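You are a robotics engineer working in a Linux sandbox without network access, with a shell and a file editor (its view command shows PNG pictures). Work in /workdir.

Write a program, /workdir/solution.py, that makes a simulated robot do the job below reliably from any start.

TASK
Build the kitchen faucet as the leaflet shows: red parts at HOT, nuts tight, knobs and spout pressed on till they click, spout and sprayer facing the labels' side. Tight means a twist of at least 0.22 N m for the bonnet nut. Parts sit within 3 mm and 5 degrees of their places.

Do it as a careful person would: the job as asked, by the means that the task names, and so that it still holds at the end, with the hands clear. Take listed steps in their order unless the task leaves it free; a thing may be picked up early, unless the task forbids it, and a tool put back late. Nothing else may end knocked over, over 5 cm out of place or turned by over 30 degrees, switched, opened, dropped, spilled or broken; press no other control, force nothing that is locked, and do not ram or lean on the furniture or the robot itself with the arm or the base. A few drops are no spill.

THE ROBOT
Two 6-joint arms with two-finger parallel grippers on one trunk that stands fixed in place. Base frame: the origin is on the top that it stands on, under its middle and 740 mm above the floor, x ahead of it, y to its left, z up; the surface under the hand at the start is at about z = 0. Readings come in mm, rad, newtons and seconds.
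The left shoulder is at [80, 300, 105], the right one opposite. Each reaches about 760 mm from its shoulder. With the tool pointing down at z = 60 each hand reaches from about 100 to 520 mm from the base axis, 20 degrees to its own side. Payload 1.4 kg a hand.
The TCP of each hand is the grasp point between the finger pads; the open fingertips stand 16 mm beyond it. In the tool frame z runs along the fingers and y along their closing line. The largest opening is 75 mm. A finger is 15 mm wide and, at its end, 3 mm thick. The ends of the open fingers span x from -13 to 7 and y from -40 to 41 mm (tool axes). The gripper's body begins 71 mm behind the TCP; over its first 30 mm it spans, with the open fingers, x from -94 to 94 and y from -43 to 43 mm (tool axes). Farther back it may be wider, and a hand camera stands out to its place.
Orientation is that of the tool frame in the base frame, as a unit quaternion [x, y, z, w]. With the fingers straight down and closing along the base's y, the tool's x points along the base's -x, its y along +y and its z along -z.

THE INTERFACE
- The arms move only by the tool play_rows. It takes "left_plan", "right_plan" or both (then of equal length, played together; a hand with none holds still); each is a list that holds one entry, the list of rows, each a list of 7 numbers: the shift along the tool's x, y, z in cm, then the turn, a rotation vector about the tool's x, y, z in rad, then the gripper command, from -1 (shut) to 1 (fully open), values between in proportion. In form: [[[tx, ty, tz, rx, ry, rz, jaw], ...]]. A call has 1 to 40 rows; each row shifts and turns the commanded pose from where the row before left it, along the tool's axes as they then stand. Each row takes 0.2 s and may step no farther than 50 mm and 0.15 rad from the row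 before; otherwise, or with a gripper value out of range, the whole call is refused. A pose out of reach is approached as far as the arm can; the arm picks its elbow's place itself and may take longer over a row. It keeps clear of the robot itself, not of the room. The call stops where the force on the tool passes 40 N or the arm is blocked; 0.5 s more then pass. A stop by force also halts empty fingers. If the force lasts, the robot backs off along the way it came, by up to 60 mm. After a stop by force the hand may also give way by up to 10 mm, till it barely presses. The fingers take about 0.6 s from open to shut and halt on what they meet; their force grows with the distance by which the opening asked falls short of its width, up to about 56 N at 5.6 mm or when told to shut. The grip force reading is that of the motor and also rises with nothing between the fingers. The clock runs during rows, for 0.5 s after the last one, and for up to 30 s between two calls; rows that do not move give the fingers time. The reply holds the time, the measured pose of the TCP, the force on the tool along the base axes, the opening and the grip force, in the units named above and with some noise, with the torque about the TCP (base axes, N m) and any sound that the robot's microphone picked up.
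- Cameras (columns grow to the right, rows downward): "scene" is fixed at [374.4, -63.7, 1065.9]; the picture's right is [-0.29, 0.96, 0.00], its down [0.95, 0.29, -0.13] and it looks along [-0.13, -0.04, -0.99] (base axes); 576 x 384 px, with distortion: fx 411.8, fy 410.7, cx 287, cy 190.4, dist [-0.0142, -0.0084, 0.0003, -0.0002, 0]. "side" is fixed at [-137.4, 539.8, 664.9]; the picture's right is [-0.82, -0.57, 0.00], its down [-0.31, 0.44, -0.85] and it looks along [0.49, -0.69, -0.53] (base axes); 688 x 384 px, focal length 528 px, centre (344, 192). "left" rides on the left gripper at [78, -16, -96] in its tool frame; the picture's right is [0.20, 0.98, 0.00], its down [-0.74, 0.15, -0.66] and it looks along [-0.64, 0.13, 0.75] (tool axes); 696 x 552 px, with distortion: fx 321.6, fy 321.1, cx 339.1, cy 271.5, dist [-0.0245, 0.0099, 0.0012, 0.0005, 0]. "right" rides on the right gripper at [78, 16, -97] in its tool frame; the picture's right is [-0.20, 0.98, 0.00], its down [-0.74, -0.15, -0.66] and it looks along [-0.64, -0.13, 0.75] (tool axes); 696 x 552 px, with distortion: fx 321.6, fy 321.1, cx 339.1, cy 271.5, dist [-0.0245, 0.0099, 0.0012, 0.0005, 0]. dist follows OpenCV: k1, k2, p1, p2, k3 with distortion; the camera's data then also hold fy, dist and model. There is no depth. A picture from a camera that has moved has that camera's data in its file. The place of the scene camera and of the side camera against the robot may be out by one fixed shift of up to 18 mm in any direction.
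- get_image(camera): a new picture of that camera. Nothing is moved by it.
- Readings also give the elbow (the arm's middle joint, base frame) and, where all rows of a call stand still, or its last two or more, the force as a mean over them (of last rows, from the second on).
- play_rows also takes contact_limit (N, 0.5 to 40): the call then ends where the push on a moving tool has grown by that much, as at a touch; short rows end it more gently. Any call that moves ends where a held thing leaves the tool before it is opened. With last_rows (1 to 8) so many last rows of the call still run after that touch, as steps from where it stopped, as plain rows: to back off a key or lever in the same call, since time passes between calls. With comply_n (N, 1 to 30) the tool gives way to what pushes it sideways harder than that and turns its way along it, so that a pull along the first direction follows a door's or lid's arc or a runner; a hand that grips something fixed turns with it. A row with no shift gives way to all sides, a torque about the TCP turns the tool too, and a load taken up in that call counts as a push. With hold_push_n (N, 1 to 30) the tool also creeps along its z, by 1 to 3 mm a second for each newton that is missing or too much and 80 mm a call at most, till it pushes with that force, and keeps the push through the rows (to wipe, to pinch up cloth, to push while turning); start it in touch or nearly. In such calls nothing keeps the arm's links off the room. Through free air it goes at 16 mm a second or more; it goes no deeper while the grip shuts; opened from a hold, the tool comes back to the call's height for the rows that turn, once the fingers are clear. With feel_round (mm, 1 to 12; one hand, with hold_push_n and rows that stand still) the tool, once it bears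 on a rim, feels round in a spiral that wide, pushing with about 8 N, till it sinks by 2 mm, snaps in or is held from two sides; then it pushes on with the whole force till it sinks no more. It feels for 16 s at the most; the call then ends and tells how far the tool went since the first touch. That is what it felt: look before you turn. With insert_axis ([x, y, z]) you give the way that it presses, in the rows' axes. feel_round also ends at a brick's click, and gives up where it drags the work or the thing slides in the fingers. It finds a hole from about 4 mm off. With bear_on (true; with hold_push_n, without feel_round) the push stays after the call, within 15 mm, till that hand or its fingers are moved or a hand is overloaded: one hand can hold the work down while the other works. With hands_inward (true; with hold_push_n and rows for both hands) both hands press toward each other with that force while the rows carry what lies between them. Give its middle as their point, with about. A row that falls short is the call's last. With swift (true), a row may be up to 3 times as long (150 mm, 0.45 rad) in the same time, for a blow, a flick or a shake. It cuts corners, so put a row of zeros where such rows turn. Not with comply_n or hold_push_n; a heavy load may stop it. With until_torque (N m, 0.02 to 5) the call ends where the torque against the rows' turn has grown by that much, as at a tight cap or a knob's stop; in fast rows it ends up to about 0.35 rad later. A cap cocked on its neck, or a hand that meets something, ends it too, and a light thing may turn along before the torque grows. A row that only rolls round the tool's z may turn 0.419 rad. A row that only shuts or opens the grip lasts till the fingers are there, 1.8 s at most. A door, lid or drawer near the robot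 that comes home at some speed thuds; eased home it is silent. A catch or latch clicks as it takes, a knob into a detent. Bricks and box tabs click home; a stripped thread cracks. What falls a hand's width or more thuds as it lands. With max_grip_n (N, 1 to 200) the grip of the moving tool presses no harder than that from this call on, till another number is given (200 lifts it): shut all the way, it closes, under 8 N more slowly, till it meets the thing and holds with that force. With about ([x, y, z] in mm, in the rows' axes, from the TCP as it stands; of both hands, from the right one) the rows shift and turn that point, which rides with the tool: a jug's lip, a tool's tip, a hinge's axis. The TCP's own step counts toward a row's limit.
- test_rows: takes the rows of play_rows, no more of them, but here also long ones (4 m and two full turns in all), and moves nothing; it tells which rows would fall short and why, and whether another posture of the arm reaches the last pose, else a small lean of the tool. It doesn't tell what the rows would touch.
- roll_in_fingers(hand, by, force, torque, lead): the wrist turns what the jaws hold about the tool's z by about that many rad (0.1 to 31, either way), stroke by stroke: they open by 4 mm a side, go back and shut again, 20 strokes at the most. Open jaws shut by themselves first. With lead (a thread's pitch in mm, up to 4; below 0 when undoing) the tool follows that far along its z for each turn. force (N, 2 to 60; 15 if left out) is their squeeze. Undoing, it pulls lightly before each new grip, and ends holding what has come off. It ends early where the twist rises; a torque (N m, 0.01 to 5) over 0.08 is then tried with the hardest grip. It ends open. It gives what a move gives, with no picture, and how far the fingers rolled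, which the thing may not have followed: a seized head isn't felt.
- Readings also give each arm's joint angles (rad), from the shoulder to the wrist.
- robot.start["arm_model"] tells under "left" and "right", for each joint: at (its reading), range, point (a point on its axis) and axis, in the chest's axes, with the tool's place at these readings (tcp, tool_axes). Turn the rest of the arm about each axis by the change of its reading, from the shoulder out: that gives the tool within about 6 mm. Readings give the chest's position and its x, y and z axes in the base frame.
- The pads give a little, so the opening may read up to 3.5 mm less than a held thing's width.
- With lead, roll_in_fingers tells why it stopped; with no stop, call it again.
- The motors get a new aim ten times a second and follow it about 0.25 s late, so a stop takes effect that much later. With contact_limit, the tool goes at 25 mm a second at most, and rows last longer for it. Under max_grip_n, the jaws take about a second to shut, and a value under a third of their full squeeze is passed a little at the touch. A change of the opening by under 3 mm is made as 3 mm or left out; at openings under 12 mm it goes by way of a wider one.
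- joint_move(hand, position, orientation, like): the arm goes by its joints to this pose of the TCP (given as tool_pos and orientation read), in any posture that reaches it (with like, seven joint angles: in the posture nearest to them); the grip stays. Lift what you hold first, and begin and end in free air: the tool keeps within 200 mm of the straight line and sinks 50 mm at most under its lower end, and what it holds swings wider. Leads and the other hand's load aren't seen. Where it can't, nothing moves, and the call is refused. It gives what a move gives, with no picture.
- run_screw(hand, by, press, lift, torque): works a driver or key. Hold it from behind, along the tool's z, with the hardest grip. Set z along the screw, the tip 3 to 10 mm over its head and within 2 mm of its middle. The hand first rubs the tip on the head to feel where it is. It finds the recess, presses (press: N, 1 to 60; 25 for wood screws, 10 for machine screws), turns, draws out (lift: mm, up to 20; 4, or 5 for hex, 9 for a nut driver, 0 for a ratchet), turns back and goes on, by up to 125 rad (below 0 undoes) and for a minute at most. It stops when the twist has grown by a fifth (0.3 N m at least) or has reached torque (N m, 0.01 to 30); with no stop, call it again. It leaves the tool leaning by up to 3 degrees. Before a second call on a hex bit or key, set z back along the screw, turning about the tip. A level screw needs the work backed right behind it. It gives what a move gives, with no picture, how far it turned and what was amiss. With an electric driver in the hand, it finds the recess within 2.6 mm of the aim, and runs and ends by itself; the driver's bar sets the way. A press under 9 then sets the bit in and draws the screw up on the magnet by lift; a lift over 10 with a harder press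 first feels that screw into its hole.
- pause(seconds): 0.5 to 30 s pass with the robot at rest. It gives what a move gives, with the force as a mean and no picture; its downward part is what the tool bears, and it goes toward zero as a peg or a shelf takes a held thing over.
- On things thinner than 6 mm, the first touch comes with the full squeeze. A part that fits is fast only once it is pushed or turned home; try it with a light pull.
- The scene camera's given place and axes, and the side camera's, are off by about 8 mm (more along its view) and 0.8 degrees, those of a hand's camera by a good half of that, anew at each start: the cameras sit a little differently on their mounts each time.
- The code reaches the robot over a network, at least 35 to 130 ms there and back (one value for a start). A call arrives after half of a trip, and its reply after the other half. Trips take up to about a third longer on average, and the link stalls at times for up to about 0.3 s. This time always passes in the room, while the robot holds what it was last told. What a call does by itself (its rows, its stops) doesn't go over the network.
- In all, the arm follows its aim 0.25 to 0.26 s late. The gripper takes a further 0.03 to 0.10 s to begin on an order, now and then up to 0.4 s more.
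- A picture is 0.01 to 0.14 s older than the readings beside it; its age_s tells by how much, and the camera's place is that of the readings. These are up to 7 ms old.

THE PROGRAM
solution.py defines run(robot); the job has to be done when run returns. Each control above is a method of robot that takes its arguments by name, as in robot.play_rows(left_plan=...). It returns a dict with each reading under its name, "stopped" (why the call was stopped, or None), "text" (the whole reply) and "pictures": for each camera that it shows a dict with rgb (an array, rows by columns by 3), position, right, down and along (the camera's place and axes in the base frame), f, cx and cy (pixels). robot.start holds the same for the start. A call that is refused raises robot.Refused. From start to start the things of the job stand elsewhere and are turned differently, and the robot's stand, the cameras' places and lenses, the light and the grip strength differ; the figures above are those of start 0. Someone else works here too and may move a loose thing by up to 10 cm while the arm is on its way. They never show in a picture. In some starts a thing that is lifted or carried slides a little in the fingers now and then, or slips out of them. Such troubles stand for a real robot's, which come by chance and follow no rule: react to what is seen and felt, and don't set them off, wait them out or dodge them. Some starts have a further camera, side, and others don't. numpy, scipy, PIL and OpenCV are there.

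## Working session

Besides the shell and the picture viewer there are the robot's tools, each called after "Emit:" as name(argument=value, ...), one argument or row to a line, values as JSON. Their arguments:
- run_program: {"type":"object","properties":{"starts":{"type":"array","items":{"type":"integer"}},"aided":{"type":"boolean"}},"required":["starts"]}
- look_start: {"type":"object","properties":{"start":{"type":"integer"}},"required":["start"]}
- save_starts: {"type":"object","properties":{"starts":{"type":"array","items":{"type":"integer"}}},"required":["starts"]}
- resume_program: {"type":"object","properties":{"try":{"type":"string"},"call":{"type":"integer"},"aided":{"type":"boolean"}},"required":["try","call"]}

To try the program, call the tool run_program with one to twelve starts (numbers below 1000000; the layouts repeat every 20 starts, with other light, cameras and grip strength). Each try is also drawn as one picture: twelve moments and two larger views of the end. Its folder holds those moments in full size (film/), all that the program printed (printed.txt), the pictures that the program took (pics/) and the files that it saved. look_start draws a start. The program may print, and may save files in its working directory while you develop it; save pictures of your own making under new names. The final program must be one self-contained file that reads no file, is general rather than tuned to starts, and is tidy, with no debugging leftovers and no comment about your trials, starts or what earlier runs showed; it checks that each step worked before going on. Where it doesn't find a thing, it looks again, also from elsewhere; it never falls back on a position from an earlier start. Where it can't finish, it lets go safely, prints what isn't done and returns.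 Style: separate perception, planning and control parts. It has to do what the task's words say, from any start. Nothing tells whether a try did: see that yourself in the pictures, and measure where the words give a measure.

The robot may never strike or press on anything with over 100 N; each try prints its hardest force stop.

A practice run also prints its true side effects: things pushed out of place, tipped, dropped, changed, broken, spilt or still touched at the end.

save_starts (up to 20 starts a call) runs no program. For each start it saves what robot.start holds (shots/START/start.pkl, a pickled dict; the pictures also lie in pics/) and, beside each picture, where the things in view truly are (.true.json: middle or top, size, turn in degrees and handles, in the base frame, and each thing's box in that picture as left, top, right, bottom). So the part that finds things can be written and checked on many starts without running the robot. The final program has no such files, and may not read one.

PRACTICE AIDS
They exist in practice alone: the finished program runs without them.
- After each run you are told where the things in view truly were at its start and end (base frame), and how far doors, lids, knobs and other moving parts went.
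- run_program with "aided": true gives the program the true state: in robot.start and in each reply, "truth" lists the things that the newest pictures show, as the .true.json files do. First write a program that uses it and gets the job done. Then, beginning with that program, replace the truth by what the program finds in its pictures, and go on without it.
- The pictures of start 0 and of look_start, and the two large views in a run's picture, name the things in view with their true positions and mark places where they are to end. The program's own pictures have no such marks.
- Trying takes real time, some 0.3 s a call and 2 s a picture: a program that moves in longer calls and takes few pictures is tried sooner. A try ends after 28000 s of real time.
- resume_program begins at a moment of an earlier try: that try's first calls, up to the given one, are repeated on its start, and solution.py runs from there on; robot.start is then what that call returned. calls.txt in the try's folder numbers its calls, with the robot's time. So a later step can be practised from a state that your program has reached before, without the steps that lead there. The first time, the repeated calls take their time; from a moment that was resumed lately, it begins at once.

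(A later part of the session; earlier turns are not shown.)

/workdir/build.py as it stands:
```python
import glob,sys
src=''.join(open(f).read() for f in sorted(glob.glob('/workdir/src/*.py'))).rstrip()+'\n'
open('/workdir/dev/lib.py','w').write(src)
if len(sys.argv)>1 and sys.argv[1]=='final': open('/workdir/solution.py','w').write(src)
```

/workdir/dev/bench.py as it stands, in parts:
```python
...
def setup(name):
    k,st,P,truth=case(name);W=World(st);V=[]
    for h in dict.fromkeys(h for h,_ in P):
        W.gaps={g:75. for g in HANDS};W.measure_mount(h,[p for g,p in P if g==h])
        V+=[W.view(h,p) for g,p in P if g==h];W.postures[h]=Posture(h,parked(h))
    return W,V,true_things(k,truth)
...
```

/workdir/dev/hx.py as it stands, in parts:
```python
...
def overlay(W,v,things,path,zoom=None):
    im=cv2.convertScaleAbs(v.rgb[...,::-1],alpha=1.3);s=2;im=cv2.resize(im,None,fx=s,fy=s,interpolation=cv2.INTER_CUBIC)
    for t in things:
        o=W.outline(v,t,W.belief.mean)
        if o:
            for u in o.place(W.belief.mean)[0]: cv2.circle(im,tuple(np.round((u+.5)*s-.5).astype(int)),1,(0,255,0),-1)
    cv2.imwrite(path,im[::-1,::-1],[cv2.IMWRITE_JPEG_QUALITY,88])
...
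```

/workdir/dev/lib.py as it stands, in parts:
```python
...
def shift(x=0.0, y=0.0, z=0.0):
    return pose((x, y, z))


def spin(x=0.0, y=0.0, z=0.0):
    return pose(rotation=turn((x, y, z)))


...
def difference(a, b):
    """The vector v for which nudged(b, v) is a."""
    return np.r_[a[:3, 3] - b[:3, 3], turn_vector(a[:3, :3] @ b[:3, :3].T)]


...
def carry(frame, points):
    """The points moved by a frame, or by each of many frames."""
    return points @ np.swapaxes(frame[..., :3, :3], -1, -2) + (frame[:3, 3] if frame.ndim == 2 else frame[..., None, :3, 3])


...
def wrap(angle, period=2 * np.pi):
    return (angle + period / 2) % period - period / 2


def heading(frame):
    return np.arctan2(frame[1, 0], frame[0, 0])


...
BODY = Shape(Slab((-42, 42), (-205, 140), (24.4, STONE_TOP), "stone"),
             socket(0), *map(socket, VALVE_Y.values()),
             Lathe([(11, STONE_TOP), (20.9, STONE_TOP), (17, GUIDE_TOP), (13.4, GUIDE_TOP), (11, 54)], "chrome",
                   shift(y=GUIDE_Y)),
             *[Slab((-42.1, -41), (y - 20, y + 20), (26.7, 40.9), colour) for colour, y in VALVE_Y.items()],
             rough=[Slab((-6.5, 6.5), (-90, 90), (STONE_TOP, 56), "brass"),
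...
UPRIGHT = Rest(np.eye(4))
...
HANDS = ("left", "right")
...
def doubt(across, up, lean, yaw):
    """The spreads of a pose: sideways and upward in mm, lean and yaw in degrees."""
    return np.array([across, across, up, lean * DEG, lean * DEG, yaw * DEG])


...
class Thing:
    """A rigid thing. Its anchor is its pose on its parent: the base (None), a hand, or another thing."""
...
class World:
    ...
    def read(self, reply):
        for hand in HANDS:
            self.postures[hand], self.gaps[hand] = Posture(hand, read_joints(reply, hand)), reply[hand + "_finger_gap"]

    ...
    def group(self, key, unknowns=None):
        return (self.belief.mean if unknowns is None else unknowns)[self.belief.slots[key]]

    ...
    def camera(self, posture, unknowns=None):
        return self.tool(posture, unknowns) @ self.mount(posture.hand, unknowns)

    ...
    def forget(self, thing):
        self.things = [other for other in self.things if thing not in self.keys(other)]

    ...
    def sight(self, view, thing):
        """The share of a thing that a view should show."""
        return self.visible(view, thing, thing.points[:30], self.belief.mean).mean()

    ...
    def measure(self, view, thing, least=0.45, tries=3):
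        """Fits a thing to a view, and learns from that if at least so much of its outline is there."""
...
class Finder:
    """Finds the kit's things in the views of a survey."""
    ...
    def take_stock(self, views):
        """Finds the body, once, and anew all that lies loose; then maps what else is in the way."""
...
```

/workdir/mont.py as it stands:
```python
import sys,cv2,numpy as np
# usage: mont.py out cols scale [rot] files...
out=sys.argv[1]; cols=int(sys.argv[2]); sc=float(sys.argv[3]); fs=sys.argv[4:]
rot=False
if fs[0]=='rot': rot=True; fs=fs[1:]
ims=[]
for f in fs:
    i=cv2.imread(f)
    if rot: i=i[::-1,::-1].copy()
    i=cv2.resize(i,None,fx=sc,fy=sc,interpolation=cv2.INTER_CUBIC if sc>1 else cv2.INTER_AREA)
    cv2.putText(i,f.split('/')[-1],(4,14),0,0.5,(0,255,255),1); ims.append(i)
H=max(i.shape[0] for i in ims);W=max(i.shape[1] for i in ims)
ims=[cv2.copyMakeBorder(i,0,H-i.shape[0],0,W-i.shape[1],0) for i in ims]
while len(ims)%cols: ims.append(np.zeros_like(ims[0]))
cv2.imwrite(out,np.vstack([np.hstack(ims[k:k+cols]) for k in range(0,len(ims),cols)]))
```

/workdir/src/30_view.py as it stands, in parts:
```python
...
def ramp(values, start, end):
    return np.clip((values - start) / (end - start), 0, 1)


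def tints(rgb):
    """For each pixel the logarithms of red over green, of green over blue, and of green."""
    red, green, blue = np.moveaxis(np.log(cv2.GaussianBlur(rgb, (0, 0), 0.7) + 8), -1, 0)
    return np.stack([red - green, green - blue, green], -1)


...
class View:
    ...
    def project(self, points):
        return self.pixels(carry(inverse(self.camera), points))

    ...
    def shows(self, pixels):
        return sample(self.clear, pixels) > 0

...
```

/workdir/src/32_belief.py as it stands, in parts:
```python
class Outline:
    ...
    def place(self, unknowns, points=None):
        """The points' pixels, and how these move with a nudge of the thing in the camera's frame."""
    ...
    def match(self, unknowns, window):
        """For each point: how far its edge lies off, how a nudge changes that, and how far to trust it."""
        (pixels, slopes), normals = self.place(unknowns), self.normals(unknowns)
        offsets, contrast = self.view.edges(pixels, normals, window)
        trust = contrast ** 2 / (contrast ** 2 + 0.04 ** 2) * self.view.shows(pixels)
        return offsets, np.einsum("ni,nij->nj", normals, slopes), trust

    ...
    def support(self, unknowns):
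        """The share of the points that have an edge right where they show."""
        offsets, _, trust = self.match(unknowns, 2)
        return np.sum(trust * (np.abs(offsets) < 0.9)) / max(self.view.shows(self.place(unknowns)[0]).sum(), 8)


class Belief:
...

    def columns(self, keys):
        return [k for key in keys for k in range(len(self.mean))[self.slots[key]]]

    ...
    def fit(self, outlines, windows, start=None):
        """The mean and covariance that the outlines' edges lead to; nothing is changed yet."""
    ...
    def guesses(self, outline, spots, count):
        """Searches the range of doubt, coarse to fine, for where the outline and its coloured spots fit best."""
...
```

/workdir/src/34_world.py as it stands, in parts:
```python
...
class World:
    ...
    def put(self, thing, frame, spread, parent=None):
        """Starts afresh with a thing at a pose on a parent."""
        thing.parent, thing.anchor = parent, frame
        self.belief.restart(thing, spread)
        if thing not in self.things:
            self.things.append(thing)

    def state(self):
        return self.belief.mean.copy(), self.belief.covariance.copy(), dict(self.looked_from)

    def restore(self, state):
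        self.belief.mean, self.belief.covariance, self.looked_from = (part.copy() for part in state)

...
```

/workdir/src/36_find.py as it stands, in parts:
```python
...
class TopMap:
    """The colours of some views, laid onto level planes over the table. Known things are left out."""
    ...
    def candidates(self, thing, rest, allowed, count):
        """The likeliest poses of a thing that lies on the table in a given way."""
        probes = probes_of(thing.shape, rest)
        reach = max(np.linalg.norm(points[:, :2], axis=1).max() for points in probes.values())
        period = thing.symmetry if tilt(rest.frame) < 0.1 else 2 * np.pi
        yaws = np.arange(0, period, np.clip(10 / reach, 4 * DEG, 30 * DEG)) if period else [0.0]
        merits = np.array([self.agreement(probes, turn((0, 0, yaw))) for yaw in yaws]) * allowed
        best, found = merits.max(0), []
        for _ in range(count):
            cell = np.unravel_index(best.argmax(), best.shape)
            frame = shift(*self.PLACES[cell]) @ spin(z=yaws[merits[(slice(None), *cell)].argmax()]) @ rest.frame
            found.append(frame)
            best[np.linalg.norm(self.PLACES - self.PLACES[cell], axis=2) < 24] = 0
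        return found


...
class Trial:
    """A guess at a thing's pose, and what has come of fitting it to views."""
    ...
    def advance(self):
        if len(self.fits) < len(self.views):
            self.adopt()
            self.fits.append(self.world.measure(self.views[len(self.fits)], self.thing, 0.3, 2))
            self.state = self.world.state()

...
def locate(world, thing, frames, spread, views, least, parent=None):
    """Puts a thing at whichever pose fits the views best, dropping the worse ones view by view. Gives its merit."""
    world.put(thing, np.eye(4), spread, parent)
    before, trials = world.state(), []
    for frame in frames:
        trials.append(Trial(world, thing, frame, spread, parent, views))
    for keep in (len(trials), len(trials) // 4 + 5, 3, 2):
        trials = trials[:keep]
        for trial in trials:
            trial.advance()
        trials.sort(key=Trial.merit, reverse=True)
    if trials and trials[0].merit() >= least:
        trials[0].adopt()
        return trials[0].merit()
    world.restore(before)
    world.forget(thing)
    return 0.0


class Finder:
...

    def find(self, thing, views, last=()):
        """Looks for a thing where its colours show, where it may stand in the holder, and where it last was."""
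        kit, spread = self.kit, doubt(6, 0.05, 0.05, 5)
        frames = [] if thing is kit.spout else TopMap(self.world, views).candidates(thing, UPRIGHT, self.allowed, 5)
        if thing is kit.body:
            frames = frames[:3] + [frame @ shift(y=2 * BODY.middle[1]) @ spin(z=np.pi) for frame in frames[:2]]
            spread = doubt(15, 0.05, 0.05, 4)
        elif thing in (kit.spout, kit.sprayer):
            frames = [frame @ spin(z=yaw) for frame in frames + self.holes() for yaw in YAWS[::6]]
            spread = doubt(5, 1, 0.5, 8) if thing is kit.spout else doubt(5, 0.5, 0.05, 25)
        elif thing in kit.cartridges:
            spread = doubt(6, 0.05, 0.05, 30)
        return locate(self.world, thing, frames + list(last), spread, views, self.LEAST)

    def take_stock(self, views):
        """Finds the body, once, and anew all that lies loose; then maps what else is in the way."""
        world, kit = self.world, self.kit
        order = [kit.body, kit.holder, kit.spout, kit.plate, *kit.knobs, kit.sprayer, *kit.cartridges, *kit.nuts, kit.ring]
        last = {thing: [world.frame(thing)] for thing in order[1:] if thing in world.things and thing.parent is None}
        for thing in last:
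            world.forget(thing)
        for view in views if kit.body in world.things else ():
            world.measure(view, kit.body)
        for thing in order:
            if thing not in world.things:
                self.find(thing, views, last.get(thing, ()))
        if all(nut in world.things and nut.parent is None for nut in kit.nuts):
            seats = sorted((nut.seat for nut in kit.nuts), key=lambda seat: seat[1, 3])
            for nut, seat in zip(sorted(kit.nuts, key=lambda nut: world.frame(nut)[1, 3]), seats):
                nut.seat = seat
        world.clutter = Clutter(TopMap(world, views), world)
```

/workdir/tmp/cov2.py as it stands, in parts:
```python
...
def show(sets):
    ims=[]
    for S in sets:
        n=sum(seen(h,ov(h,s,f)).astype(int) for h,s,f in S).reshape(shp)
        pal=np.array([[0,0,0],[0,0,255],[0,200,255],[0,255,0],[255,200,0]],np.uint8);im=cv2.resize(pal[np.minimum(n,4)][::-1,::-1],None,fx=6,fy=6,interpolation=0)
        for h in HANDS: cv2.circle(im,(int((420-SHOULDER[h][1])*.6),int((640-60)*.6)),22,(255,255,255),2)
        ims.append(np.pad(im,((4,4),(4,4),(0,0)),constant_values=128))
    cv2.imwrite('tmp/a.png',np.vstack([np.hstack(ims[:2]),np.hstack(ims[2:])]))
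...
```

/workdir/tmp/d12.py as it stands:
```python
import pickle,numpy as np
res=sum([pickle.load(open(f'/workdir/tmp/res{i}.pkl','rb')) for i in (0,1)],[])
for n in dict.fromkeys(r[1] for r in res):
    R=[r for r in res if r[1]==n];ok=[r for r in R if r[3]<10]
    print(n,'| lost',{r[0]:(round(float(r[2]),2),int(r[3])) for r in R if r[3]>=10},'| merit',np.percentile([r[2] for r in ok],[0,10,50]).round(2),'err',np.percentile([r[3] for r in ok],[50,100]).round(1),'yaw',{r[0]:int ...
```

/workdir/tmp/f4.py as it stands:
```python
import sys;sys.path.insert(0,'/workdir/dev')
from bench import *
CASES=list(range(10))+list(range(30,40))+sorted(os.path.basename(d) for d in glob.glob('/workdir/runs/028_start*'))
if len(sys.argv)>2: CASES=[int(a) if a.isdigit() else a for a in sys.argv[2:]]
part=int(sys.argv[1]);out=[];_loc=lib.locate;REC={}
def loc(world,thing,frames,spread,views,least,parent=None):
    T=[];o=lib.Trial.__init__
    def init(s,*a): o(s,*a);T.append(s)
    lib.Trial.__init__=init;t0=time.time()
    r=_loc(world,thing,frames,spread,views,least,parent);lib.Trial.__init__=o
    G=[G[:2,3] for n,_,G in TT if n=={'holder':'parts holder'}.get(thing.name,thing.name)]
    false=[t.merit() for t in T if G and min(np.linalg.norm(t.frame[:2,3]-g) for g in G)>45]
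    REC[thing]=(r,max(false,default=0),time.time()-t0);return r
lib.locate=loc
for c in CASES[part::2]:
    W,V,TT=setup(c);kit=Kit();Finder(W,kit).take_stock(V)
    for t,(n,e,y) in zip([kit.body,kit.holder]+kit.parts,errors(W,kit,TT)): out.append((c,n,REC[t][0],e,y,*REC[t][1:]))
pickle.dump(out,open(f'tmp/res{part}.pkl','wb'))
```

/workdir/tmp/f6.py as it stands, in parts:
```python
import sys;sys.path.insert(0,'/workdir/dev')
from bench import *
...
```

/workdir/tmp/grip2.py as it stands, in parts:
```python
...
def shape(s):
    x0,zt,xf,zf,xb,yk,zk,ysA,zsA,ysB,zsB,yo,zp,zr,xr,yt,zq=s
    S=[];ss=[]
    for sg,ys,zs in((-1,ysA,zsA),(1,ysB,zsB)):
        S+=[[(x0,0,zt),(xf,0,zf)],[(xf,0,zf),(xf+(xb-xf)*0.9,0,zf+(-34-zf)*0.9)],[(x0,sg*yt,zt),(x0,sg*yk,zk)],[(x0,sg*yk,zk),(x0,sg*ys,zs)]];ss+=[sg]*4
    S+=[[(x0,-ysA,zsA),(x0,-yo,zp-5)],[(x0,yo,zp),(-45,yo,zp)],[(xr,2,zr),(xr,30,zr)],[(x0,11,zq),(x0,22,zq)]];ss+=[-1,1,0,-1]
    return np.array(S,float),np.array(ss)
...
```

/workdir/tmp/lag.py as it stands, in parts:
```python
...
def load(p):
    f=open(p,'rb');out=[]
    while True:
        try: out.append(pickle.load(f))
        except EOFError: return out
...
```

View /workdir/tmp/a.png

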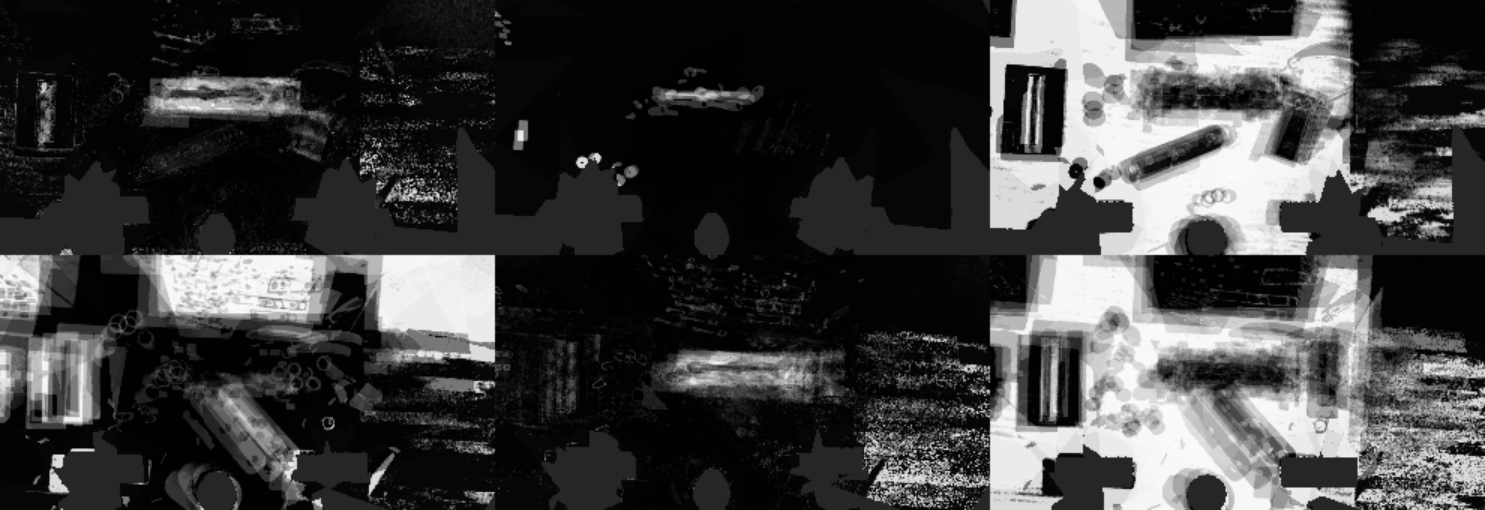

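```bash
cd /workdir && cat > dev/ed.py <<'EOF'
def sub(f,a,b,n=1):
    f='/workdir/src/'+f if not f.startswith(('/','dev','src','tmp')) else f
    s=open(f).read();assert s.count(a)>=1,(f,a);assert n==0 or s.count(a)==1,('many',f,a);open(f,'w').write(s.replace(a,b))
EOF
python3 - <<'EOF'
import sys;sys.path.insert(0,'dev')
from ed import sub
sub('32_belief.py','''        """The share of the points that have an edge right where they show."""
        offsets, _, trust = self.match(unknowns, 2)
        return np.sum(trust * (np.abs(offsets) < 0.9)) / max(self.view.shows(self.place(unknowns)[0]).sum(), 8)
''','''        """The share of the points that have an edge right where they show; long straight runs count less."""
        offsets, _, trust = self.match(unknowns, 2)
        shown, normals = self.view.shows(self.place(unknowns)[0]), self.normals(unknowns)
        weights = shown / (0.2 + np.mean(np.exp(25 * ((normals @ normals[::3].T) ** 2 - 1)), 1))
        return weights @ (trust * (np.abs(offsets) < 0.9)) / max(weights.sum(), 25)
''')
sub('36_find.py','''            best[np.linalg.norm(self.PLACES - self.PLACES[cell], axis=2) < 24] = 0
''','''            best[np.linalg.norm(self.PLACES - self.PLACES[cell], axis=2) < max(24, 0.3 * reach)] = 0
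''')
sub('36_find.py','''        frames = [] if thing is kit.spout else TopMap(self.world, views).candidates(thing, UPRIGHT, self.allowed, 5)
        if thing is kit.body:
            frames = frames[:3] + [frame @ shift(y=2 * BODY.middle[1]) @ spin(z=np.pi) for frame in frames[:2]]
            spread = doubt(15, 0.05, 0.05, 4)
        elif thing in (kit.spout, kit.sprayer):
''','''        count = 0 if thing is kit.spout else 10 if thing in (kit.plate, kit.ring) else 5
        frames = TopMap(self.world, views).candidates(thing, UPRIGHT, self.allowed, count)
        if thing in (kit.spout, kit.sprayer):
''')
sub('36_find.py','''    def find(self, thing, views, last=()):
''','''    def find_body(self, views):
        """Until the body has been seen, the two arms' views don't agree: each arm offers its own guesses."""
        frames = []
        for hand in HANDS:
            top = TopMap(self.world, [view for view in views if view.posture.hand == hand])
            for frame in top.candidates(self.kit.body, UPRIGHT, self.allowed, 2):
                frames += [frame, frame @ shift(y=2 * BODY.middle[1]) @ spin(z=np.pi)]
        return locate(self.world, self.kit.body, frames, doubt(15, 0.05, 0.05, 4), views, self.LEAST)

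    def find(self, thing, views, last=()):
''')
sub('36_find.py','''        order = [kit.body, kit.holder, kit.spout, kit.plate, *kit.knobs, kit.sprayer, *kit.cartridges, *kit.nuts, kit.ring]
        last = {thing: [world.frame(thing)] for thing in order[1:] if thing in world.things and thing.parent is None}
        for thing in last:
            world.forget(thing)
        for view in views if kit.body in world.things else ():
            world.measure(view, kit.body)
''','''        order = [*kit.knobs, *kit.nuts, kit.holder, kit.spout, kit.plate, *kit.cartridges, kit.sprayer, kit.ring]
        last = {thing: [world.frame(thing)] for thing in order if thing in world.things and thing.parent is None}
        for thing in last:
            world.forget(thing)
        if kit.body in world.things or self.find_body(views):
            for view in sorted(views, key=lambda view: -world.sight(view, kit.body)):
                if world.sight(view, kit.body) > 0.4:
                    world.measure(view, kit.body)
''')
EOF
python3 build.py;export OMP_NUM_THREADS=1 OPENBLAS_NUM_THREADS=1; time (python3 tmp/f4.py 0 & python3 tmp/f4.py 1; wait); python3 tmp/d12.py
```

```text
body | lost {} | merit [0.5  0.56 0.61] err [2.2 5.6] yaw {} false 0.64 t 2.5
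holder | lost {32: (0.0, 999)} | merit [0.39 0.48 0.57] err [2.4 4.8] yaw {} false 0.38 t 0.7
deck plate | lost {32: (0.39, 13)} | merit [0.57 0.6  0.67] err [2.4 4.4] yaw {} false 0.45 t 1.2
red cartridge | lost {} | merit [0.39 0.52 0.55] err [2.3 6.9] yaw  false 0.38 t 0.5
blue cartridge | lost {} | merit [0.38 0.4  0.52] err [2.6 6.1] yaw  false 0.31 t 0.5
bonnet nut | lost {32: (0.53, 32)} | merit [0.77 0.81 0.85] err [2.8 4.7] yaw {} false 0.33 t 0.5
red knob | lost {} | merit [0.57 0.69 0.74] err [2.4 4.8] yaw {} false 0.24 t 0.6
blue knob | lost {} | merit [0.73 0.77 0.81] err [2.9 6.7] yaw {} false 0.26 t 0.6
spout ring | lost {30: (0.0, 999), 7: (0.0, 999)} | merit [0.39 0.43 0.53] err [2.3 4.7] yaw {} false 0.3 t 0.8
spout | lost {32: (0.0, 999)} | merit [0.36 0.4  0.55] err [2.7 8.7] yaw {} false 0.39 t 1.2
side sprayer | lost {} | merit [0.36 0.48 0.65] err [2.2 8.9] yaw {30: 10} false 0.38 t 2.1
real	3m35.222s
user	7m3.776s
sys	0m2.296s
```

```bash
cd /workdir && cat > tmp/f7.py <<'EOF'
import sys;sys.path.insert(0,'/workdir/dev')
from bench import *
c=sys.argv[1];c=int(c) if c.isdigit() else c
W,V,TT=setup(c);kit=Kit();Fi=Finder(W,kit)
print(Fi.find_body(V),W.frame(kit.body)[:3,3],heading(W.frame(kit.body))/DEG)
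for v in sorted(V,key=lambda v:-W.sight(v,kit.body)):
    s=W.sight(v,kit.body);b=W.camera(v.posture)
    if s>.1:
        f=W.measure(v,kit.body);print(V.index(v),v.posture.hand,'%.2f'%s,np.round(f,2),difference(W.camera(v.posture),b)/[1,1,1,DEG,DEG,DEG])
for h in HANDS: print(h,W.group((h,'joints'))/DEG,W.group((h,'base'))/[1,1,1,DEG,DEG,DEG],W.group((h,'camera'))/[1,1,1,DEG,DEG,DEG])
for n,sh,F in TT[1:]: W.put(Thing(n,sh),F,doubt(1,1,1,1))
for i,v in enumerate(V): overlay(W,v,W.things,f'tmp/v{i:02d}.jpg')
EOF
export OMP_NUM_THREADS=1 OPENBLAS_NUM_THREADS=1; rm -f tmp/v??.jpg; python3 tmp/f7.py 32; python3 mont.py tmp/a.png 4 0.3 tmp/v??.jpg
```

```text
0.49955878716027685 [379.63  12.77  -0.  ] 1.3710562323180489
2 left 1.00 [0.79 0.73 1.  ] [-0.22 -0.06  0.11  0.   -0.07 -0.03]
5 right 0.97 [0.41 0.73 0.98] [0. 0. 0. 0. 0. 0.]
1 left 0.93 [0.74 0.81 0.86] [ 0.17  0.1   0.    0.07 -0.03  0.04]
6 right 0.83 [0.32 0.52 0.82] [0. 0. 0. 0. 0. 0.]
4 right 0.77 [0.36 0.77 0.78] [0. 0. 0. 0. 0. 0.]
0 left 0.53 [0.76 0.72 0.67] [ 2.65  0.34 -1.07  0.17  0.11  0.13]
3 left 0.43 [0.75 0.8  0.39] [-0.05 -0.14  0.13  0.03 -0.03 -0.03]
7 right 0.30 [0.39 0.35 0.42] [0. 0. 0. 0. 0. 0.]
left [ 0.46  0.3   0.12  0.06  0.37 -5.22  0.    0.59  0.5   0.5   0.51  0.  ] [ 3.01  5.27  1.94 -0.1  -1.2   0.  ] [-7.    0.96  5.31  0.03 -0.37 -0.04]
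right [ 0.    0.31 -0.34  1.21 -0.18 -1.23  0.    0.65  0.48  0.51  0.51  0.  ] [ 4.47 -2.46  3.86  0.69 -0.71  0.  ] [ 3.36  0.34  0.32  0.15 -0.25  0.  ]
```

View /workdir/tmp/a.png

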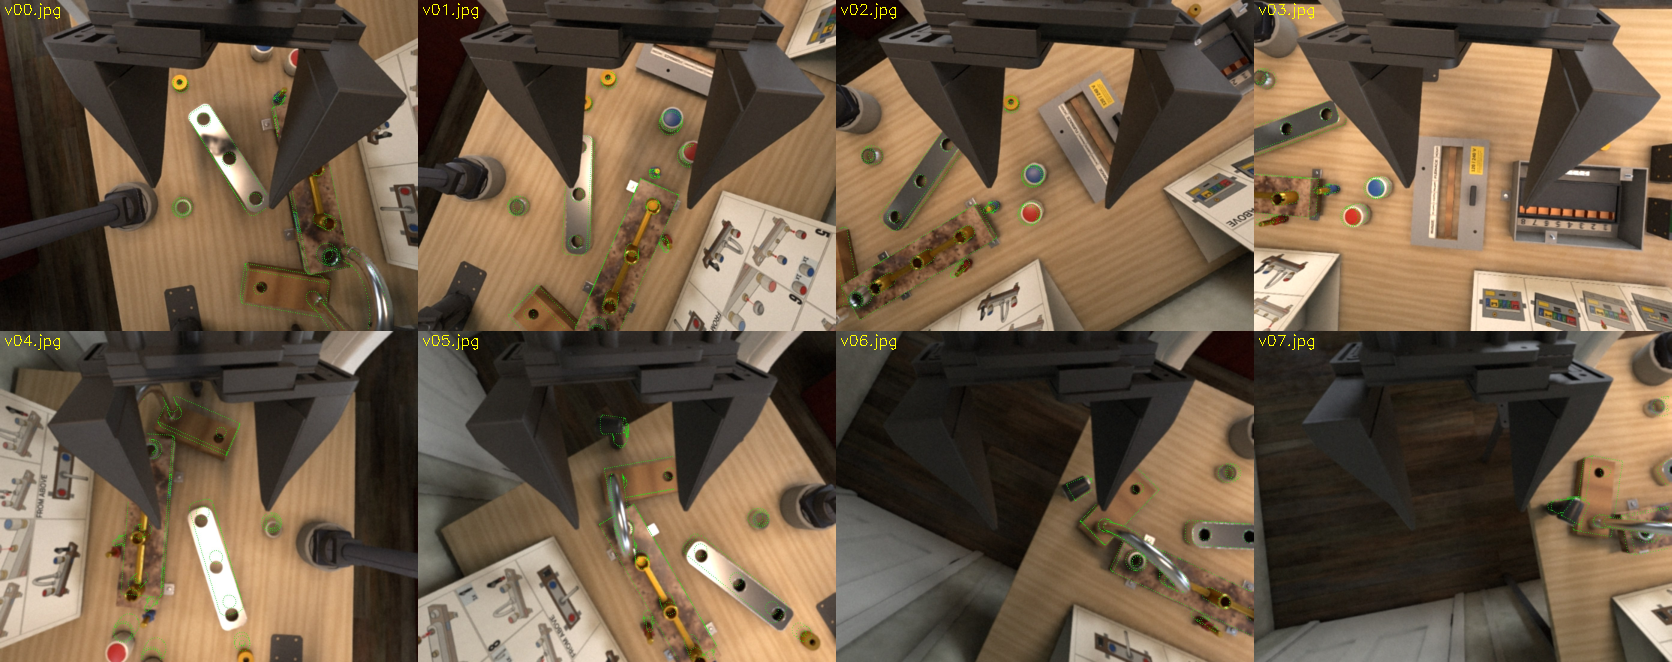

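```bash
cd /workdir && python3 - <<'EOF'
import sys;sys.path.insert(0,'dev')
from ed import sub
s=open('src/36_find.py').read()
a=s.index('    def find_body(');b=s.index('    def find(self, thing')
s=s[:a]+'''    def find_body(self, views):
        """Until the body has been seen, the two arms' views don't agree: each arm tries by itself."""
        world, body, before, found = self.world, self.kit.body, self.world.state(), []
        for hand in HANDS:
            own = [view for view in views if view.posture.hand == hand]
            frames = TopMap(world, own).candidates(body, UPRIGHT, self.allowed, 3)
            frames += [frame @ shift(y=2 * BODY.middle[1]) @ spin(z=np.pi) for frame in frames]
            if merit := locate(world, body, frames, doubt(15, 0.05, 0.05, 4), own, self.LEAST):
                found.append((merit, world.frame(body)))
            world.restore(before)
            world.forget(body)
        if found:
            world.put(body, max(found, key=lambda pair: pair[0])[1], doubt(8, 0.05, 0.05, 2))

    def calibrate(self, views):
        """Fits the body in one arm's views, beginning with each of the best, and keeps what suits them all most."""
        world, body, before, results = self.world, self.kit.body, self.world.state(), []
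        views = sorted((view for view in views if world.sight(view, body) > 0.3), key=lambda view: -world.sight(view, body))
        for first in range(min(len(views), 3)):
            world.restore(before)
            fits = [world.measure(view, body, 0.52, 6) for view in views[first:] + views[:first]]
            results.append((sum(fit.support * fit.share for fit in fits), world.state()))
        world.restore(max(results, key=lambda pair: pair[0], default=(0, before))[1])

'''+s[b:]
open('src/36_find.py','w').write(s)
sub('36_find.py','''        if kit.body in world.things or self.find_body(views):
            for view in sorted(views, key=lambda view: -world.sight(view, kit.body)):
                if world.sight(view, kit.body) > 0.4:
                    world.measure(view, kit.body)
''','''        if kit.body not in world.things:
            self.find_body(views)
        for hand in HANDS if kit.body in world.things else ():
            self.calibrate([view for view in views if view.posture.hand == hand])
''')
sub('36_find.py','self.thing, 0.3, 2))','self.thing, 0.4, 2))')
sub('32_belief.py','''    def columns(self, keys):''','''    def columns(self, keys):''')
EOF
grep -n "def restore" -A3 src/34_world.py
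```

```text
125:    def restore(self, state):
126-        self.belief.mean, self.belief.covariance, self.looked_from = (part.copy() for part in state)
127-
128-    def forget(self, thing):
```

```bash
cd /workdir && python3 - <<'EOF'
import sys;sys.path.insert(0,'dev')
from ed import sub
sub('34_world.py','''        self.belief.mean, self.belief.covariance, self.looked_from = (part.copy() for part in state)
''','''        self.belief.mean, self.belief.covariance = (np.pad(part, (0, len(self.belief.mean) - len(part))) for part in state[:2])
        self.looked_from = dict(state[2])
''')
sub('36_find.py','''    world.put(thing, np.eye(4), spread, parent)
    before, trials = world.state(), []
    for frame in frames:
        trials.append(Trial(world, thing, frame, spread, parent, views))
''','''    before = world.state()
    trials = [Trial(world, thing, frame, spread, parent, views) for frame in frames]
''')
EOF
python3 build.py;export OMP_NUM_THREADS=1 OPENBLAS_NUM_THREADS=1; time (python3 tmp/f4.py 0 & python3 tmp/f4.py 1; wait); python3 tmp/d12.py
```

```text
body | lost {} | merit [0.   0.56 0.61] err [1.9 4.5] yaw {} false 0.62 t 2.1
holder | lost {} | merit [0.39 0.49 0.58] err [2.6 7. ] yaw {} false 0.39 t 0.8
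deck plate | lost {} | merit [0.59 0.6  0.68] err [2.1 4.3] yaw {} false 0.45 t 1.4
red cartridge | lost {} | merit [0.41 0.52 0.56] err [1.7 5. ] yaw  false 0.39 t 0.6
blue cartridge | lost {} | merit [0.39 0.43 0.53] err [2.1 5. ] yaw  false 0.35 t 0.5
bonnet nut | lost {} | merit [0.77 0.81 0.84] err [2.1 5.8] yaw {} false 0.34 t 0.5
red knob | lost {} | merit [0.69 0.7  0.75] err [2.1 4.1] yaw {} false 0.26 t 0.6
blue knob | lost {} | merit [0.77 0.78 0.81] err [2.  5.7] yaw {} false 0.26 t 0.6
spout ring | lost {30: (0.0, 999), 7: (0.0, 999)} | merit [0.39 0.45 0.54] err [2.2 6.3] yaw {} false 0.33 t 0.9
spout | lost {32: (0.0, 999)} | merit [0.36 0.43 0.56] err [3.  8.9] yaw {} false 0.37 t 1.4
side sprayer | lost {} | merit [0.37 0.49 0.65] err [2.3 8.9] yaw {30: 10, '028_start3': -10} false 0.35 t 2.3
real	4m39.710s
user	9m3.139s
sys	0m2.726s
```

```bash
cd /workdir && export OMP_NUM_THREADS=1 OPENBLAS_NUM_THREADS=1; (python3 tmp/f5.py 30 ring tmp/a1.png > tmp/o1.txt; python3 tmp/f5.py 7 ring tmp/a3.png >> tmp/o1.txt) & python3 tmp/f5.py 32 spout tmp/a2.png >tmp/o2.txt; wait; cat tmp/o1.txt tmp/o2.txt; python3 -c "
import cv2,numpy as np
cv2.imwrite('tmp/a.png',np.vstack([cv2.imread('tmp/a%d.png'%i)[:220] for i in (1,3,2)]))"
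```

```text
spout ring 0.0 [(array([ 129., -224.]), 180)]
    [480. 380.] 0 0.21 [(0.22, 0.8, 1.0), (0.29, 0.8, 0.63)]
    [452. -76.] 0 0.21 [(0.19, 0.8, 1.0), (0.29, 0.8, 1.0), (0.25, 0.8, 1.0), (0.21, 0.8, 1.0)]
    [452.  12.] 0 0.21 [(0.18, 0.8, 1.0), (0.27, 0.8, 1.0), (0.25, 0.8, 1.0)]
    [452. -24.] 0 0.19 [(0.21, 0.8, 1.0), (0.22, 0.8, 1.0)]
    [ 512. -340.] 0 0.19 [(0.19, 0.8, 1.0), (0.22, 0.8, 1.0)]
    [480. 356.] 0 0.18 [(0.21, 0.8, 0.67), (0.19, 0.8, 1.0)]
spout ring 0.0 [(array([  73., -462.]), -96)]
    [272. 532.] 0 0.26 [(0.32, 0.8, 1.0), (0.27, 0.8, 1.0)]
    [524. 232.] 0 0.24 [(0.27, 0.8, 1.0), (0.25, 0.8, 1.0), (0.29, 0.8, 1.0), (0.17, 0.8, 0.24)]
    [ 512. -132.] 0 0.19 [(0.19, 0.8, 1.0), (0.22, 0.8, 1.0), (0.21, 0.8, 1.0)]
    [536. 208.] 0 0.19 [(0.17, 0.8, 1.0), (0.25, 0.8, 1.0)]
    [220. 172.] 0 0.16 [(0.18, 0.8, 1.0), (0.18, 0.8, 1.0)]
    [220. 116.] 0 0.16 [(0.17, 0.8, 1.0), (0.19, 0.8, 1.0)]
spout 0.0 [(array([ 343.79, -248.79]), -109)]
    [ 342.09 -249.02] -109 0.32 [(0.44, 0.8, 1.0), (0.35, 0.8, 0.98), (0.37, 0.8, 0.7), (0.17, 0.01, 0.58)]
    [ 342.09 -249.02] 71 0.28 [(0.29, 0.8, 1.0), (0.36, 0.8, 0.88), (0.31, 0.8, 0.94), (0.54, 0.8, 0.34)]
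    [ 342.09 -249.02] 161 0.27 [(0.34, 0.8, 0.97), (0.33, 0.8, 0.82), (0.26, 0.8, 0.7)]
    [ 342.09 -249.02] -19 0.25 [(0.28, 0.8, 0.97), (0.3, 0.8, 0.82)]
    [ 238.11 -213.11] 161 0.22 [(0.21, 0.8, 0.94), (0.32, 0.8, 0.74)]
    [ 238.11 -213.11] -109 0.19 [(0.23, 0.8, 0.95), (0.2, 0.8, 0.95)]
spout ring 0.5695701088453387 [(array([105., -26.]), 146)]
    [100. -24.] 0 0.57 [(0.72, 0.8, 1.0), (0.61, 0.8, 1.0), (0.75, 0.8, 1.0), (0.55, 0.8, 1.0)]
    [504.  40.] 0 0.26 [(0.32, 0.8, 1.0), (0.21, 0.8, 1.0), (0.33, 0.8, 1.0), (0.31, 0.8, 1.0)]
    [512. 104.] 0 0.24 [(0.3, 0.8, 1.0), (0.29, 0.8, 1.0), (0.25, 0.8, 1.0)]
    [512.  80.] 0 0.23 [(0.24, 0.8, 1.0), (0.28, 0.8, 1.0)]
    [536. 504.] 0 0.18 [(0.22, 0.8, 1.0), (0.18, 0.8, 1.0)]
    [ 512. -208.] 0 0.17 [(0.18, 0.8, 1.0), (0.21, 0.8, 1.0)]
```

View /workdir/tmp/a.png

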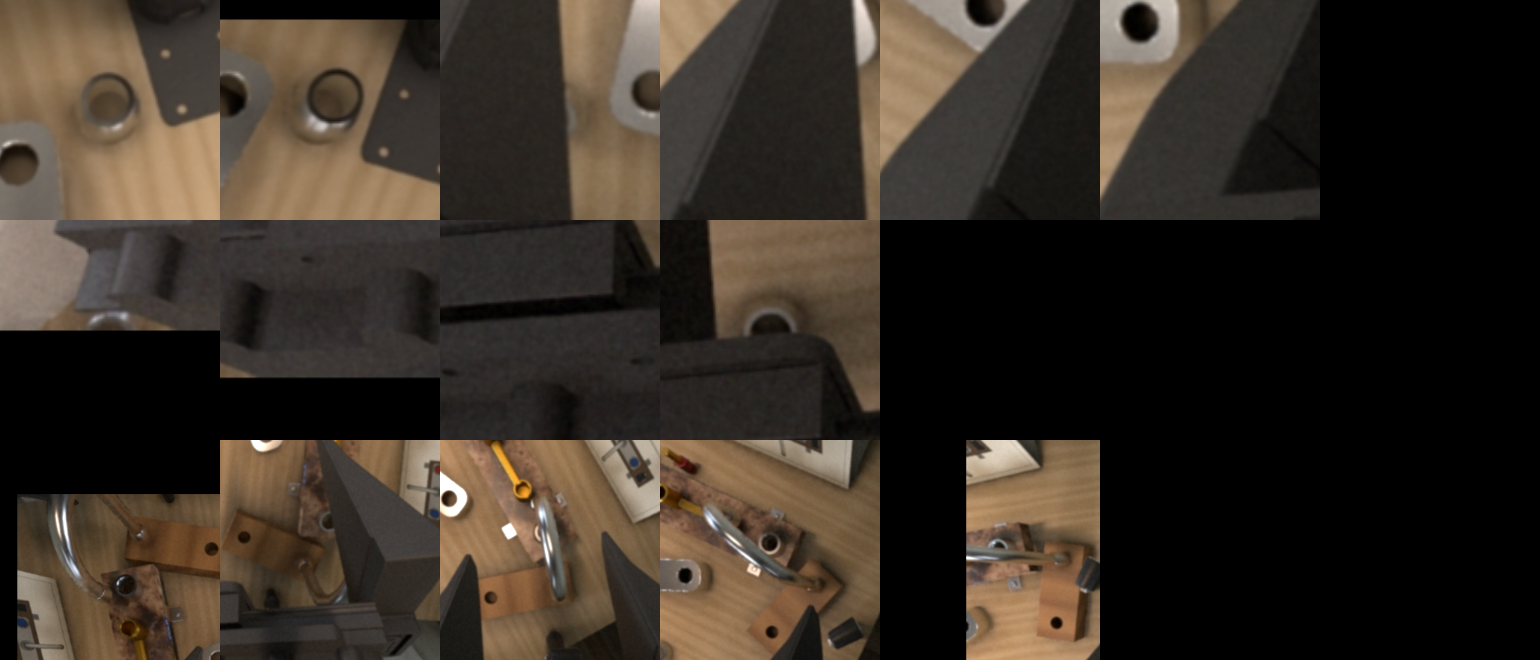

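```bash
cd /workdir && cat > tmp/f8.py <<'EOF'
import sys;sys.path.insert(0,'/workdir/dev')
from bench import *
CASES=list(range(10))+list(range(30,40))+sorted(os.path.basename(d) for d in glob.glob('/workdir/runs/028_start*'))
part=int(sys.argv[1])
for c in CASES[part::2]:
    W,V,TT=setup(c);kit=Kit();Fi=Finder(W,kit);Fi.take_stock(V)
    for v in V: v.blurred={};v.colours={k:a.astype(np.float16) for k,a in v.colours.items()};v.rgb=v.rgb.astype(np.float16)
    W.clutter=None
    pickle.dump((W,V,kit,[(n,F) for n,_,F in TT]),open(f'tmp/cal_{c}.pkl','wb'))
EOF
cat > dev/cal.py <<'EOF'
from bench import *
CASES=list(range(10))+list(range(30,40))+sorted(os.path.basename(d) for d in glob.glob('/workdir/runs/028_start*'))
def cal(c):
    W,V,kit,TT=pickle.load(open(f'/workdir/tmp/cal_{c}.pkl','rb'))
    for v in V: v.colours={k:a.astype(np.float32) for k,a in v.colours.items()};v.rgb=v.rgb.astype(np.float32)
    return W,V,kit,TT
EOF
export OMP_NUM_THREADS=1 OPENBLAS_NUM_THREADS=1; time (python3 tmp/f8.py 0 & python3 tmp/f8.py 1; wait)
cat > tmp/f9.py <<'EOF'
import sys;sys.path.insert(0,'/workdir/dev')
from cal import *
ims=[]
for c in CASES:
    W,V,kit,TT=cal(c);G=[F for n,F in TT if n=='spout'][0];t=kit.spout
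    W.put(t,W.frame(t) if t in W.things else G,doubt(5,2,2,8));out=[]
    for k in range(2):
        out=[]
        for v in sorted(V,key=lambda v:-W.sight(v,t)):
            if W.sight(v,t)>.5: out.append((W.measure(v,t,.3,5).support,v))
    F=W.frame(t);print(c,np.array([o[0] for o in out]),'z %.1f'%F[2,3],'lean',(F[:3,:3].T@UP)[:2]/DEG,'dyaw %.1f'%(wrap(heading(F)-heading(G))/DEG))
    if c in (32,2):
        for _,v in out[:4]:
            overlay(W,v,[t],'tmp/x.jpg');u=(v.size-v.project(carry(F,t.shape.middle)))*2
            ims.append(cv2.warpAffine(cv2.imread('tmp/x.jpg'),np.array([[1,0,200-u[0]],[0,1,200-u[1]]],float),(400,400)))
while len(ims)<8: ims.append(ims[0]*0)
cv2.imwrite('tmp/a.png',np.vstack([np.hstack(ims[:4]),np.hstack(ims[4:8])]))
EOF
python3 tmp/f9.py
```

```text
0 [0.62 0.53] z 5.4 lean [-0.    1.04] dyaw -0.1
1 [0.48 0.6 ] z 5.7 lean [0.47 0.63] dyaw -1.7
2 [0.65 0.63] z 6.5 lean [0.85 0.14] dyaw -0.1
3 [0.72 0.7 ] z 7.3 lean [ 1.18 -0.05] dyaw 0.1
4 [0.78 0.8 ] z 6.9 lean [ 0.72 -0.11] dyaw -0.4
5 [0.69 0.85] z 7.0 lean [ 1.23 -0.31] dyaw -0.4
6 [0.54 0.36 0.32] z 6.8 lean [ 0.47 -0.06] dyaw -7.2
7 [0.69] z 7.1 lean [ 1.36 -0.29] dyaw -0.1
8 [0.78] z 7.0 lean [ 0.75 -0.23] dyaw 0.3
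9 [0.64 0.6  0.69] z 6.3 lean [ 0.39 -0.22] dyaw -0.6
30 [0.41 0.41] z 6.2 lean [-0.35  1.46] dyaw 1.6
31 [0.71 0.7  0.77] z 6.8 lean [0.17 0.03] dyaw 0.4
32 [0.36 0.32 0.57] z 7.6 lean [0.79 1.59] dyaw 0.4
33 [0.63 0.77 0.76] z 7.3 lean [0.69 0.12] dyaw -0.0
34 [0.6  0.78] z 6.2 lean [ 0.81 -0.29] dyaw -0.1
35 [0.46 0.55 0.32] z 3.9 lean [ 1.2 -0.5] dyaw 2.4
36 [0.53 0.58 0.54] z 6.1 lean [ 0.89 -1.43] dyaw 0.0
37 [0.74 0.63 0.74] z 6.9 lean [0.98 0.02] dyaw 0.5
38 [0.58 0.71] z 5.7 lean [ 1.54 -0.3 ] dyaw -0.4
39 [0.61 0.45] z 6.0 lean [ 0.11 -0.33] dyaw 0.0
028_start0 [0.7  0.69 0.6  0.62] z 6.2 lean [1.14 0.08] dyaw 0.1
028_start1 [0.6  0.53 0.53] z 7.2 lean [ 1.2  -0.32] dyaw -0.3
028_start2 [0.66 0.64 0.58] z 7.1 lean [ 1.01 -0.02] dyaw 0.2
028_start3 [0.7  0.67 0.72 0.72] z 7.5 lean [1.02 0.02] dyaw 0.0
real	4m45.370s
user	9m12.449s
sys	0m4.492s
```

View /workdir/tmp/a.png

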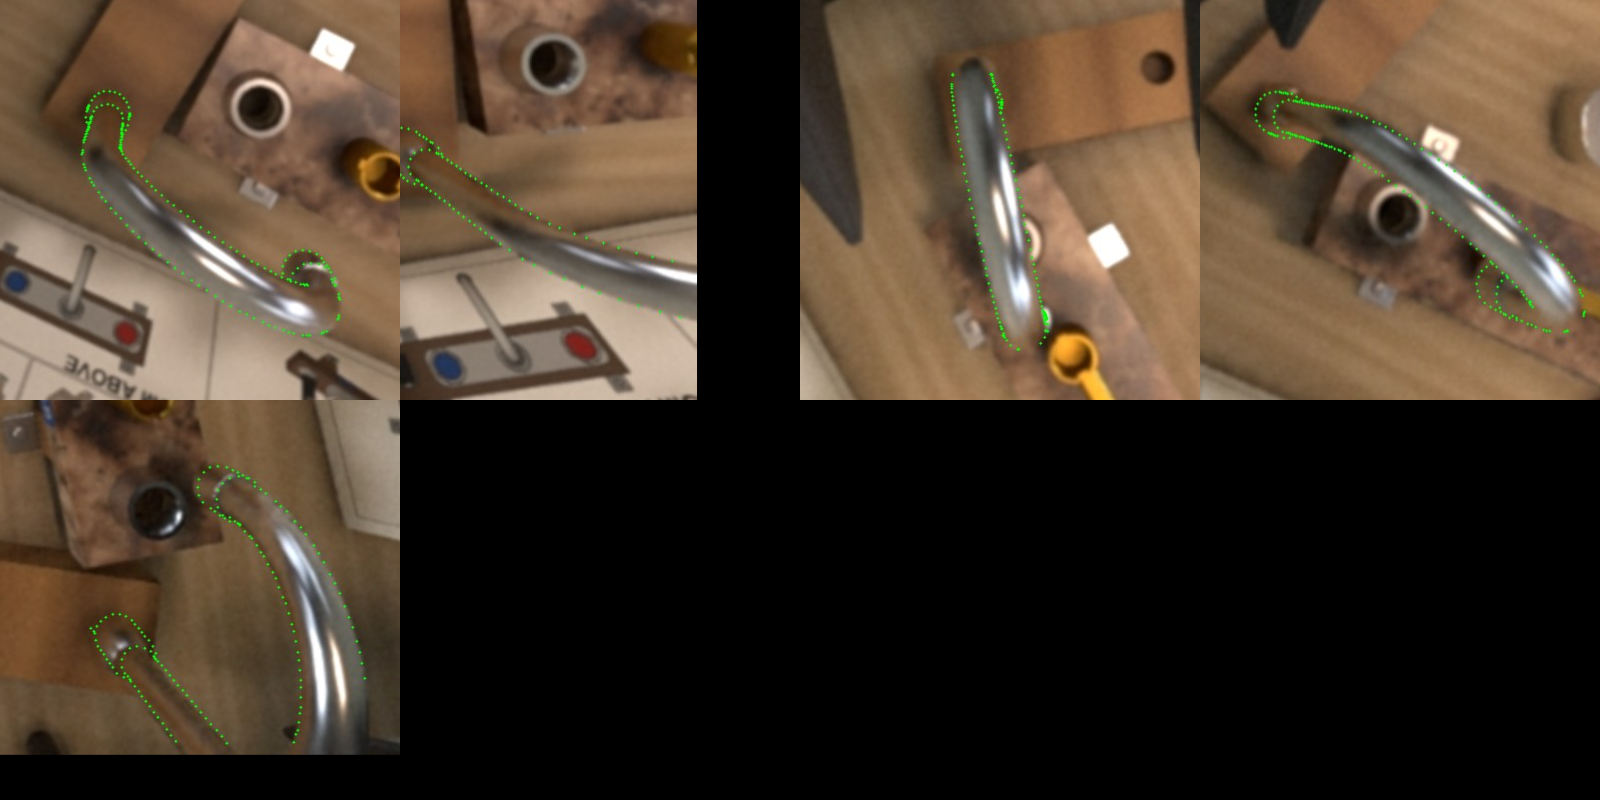

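```bash
cd /workdir && cat > tmp/f10.py <<'EOF'
import sys;sys.path.insert(0,'/workdir/dev')
from cal import *
part=int(sys.argv[1])
def rank(W,V,t,G,Fi):
    fr=TopMap(W,V).candidates(t,UPRIGHT,Fi.allowed,25);d=[np.linalg.norm((f-G)[:2,3]) for f in fr]
    return next((i for i,x in enumerate(d) if x<(12 if t.shape is RING else 30)),99)
for c in CASES[part::2]:
    W,V,kit,TT=cal(c);Fi=Finder(W,kit);res=[]
    for t in (kit.ring,kit.plate):
        G=[F for n,F in TT if n==t.name][0];keep=list(W.things);W.forget(t)
        if t is kit.plate:
            for o in (*kit.cartridges,kit.sprayer,kit.ring): W.forget(o)
        base=[v.colours['chrome'] for v in V];r=[rank(W,V,t,G,Fi)]
        for lo,hi,w in ((.06,.16,.6),(.1,.25,.7),(.06,.16,1)):
            for v,b in zip(V,base):
                L=tints(v.rgb)[...,2];sd=np.sqrt(np.maximum(cv2.GaussianBlur(L*L,(0,0),2)-cv2.GaussianBlur(L,(0,0),2)**2,0))
                v.colours['chrome']=np.maximum(b,w*ramp(sd,lo,hi)*(1-v.colours['brass'])).astype(np.float32)
            r.append(rank(W,V,t,G,Fi))
        for v,b in zip(V,base): v.colours['chrome']=b
        W.things=keep;res.append(r)
    print(c,res,flush=True)
EOF
export OMP_NUM_THREADS=1 OPENBLAS_NUM_THREADS=1; time (python3 tmp/f10.py 0 >tmp/o1.txt & python3 tmp/f10.py 1 >tmp/o2.txt; wait); cat tmp/o1.txt tmp/o2.txt
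```

```text
0 [[0, 0, 0, 0], [0, 0, 0, 0]]
2 [[0, 0, 0, 0], [0, 0, 0, 0]]
4 [[7, 6, 3, 1], [0, 0, 0, 2]]
6 [[0, 0, 0, 0], [0, 0, 0, 0]]
8 [[0, 0, 0, 0], [0, 1, 0, 1]]
30 [[99, 0, 0, 0], [0, 0, 0, 0]]
32 [[0, 0, 0, 0], [0, 1, 1, 1]]
34 [[0, 0, 0, 0], [0, 0, 0, 0]]
36 [[0, 0, 0, 0], [0, 0, 0, 0]]
38 [[0, 0, 0, 0], [0, 0, 0, 0]]
028_start0 [[0, 0, 0, 0], [0, 0, 0, 0]]
028_start2 [[0, 0, 0, 0], [0, 0, 0, 0]]
1 [[0, 0, 0, 0], [1, 3, 3, 2]]
3 [[0, 0, 0, 0], [1, 1, 1, 2]]
5 [[0, 0, 0, 0], [0, 0, 0, 0]]
7 [[99, 99, 99, 99], [0, 0, 0, 0]]
9 [[0, 0, 0, 0], [0, 0, 0, 0]]
31 [[0, 0, 0, 0], [0, 0, 0, 0]]
33 [[0, 0, 0, 0], [0, 0, 0, 0]]
35 [[8, 9, 6, 4], [0, 0, 0, 3]]
37 [[0, 0, 0, 0], [0, 0, 0, 0]]
39 [[0, 0, 0, 0], [0, 0, 0, 0]]
028_start1 [[0, 0, 0, 0], [0, 1, 1, 6]]
028_start3 [[0, 0, 0, 0], [2, 3, 1, 6]]
real	0m27.309s
user	0m49.899s
sys	0m2.305s
```

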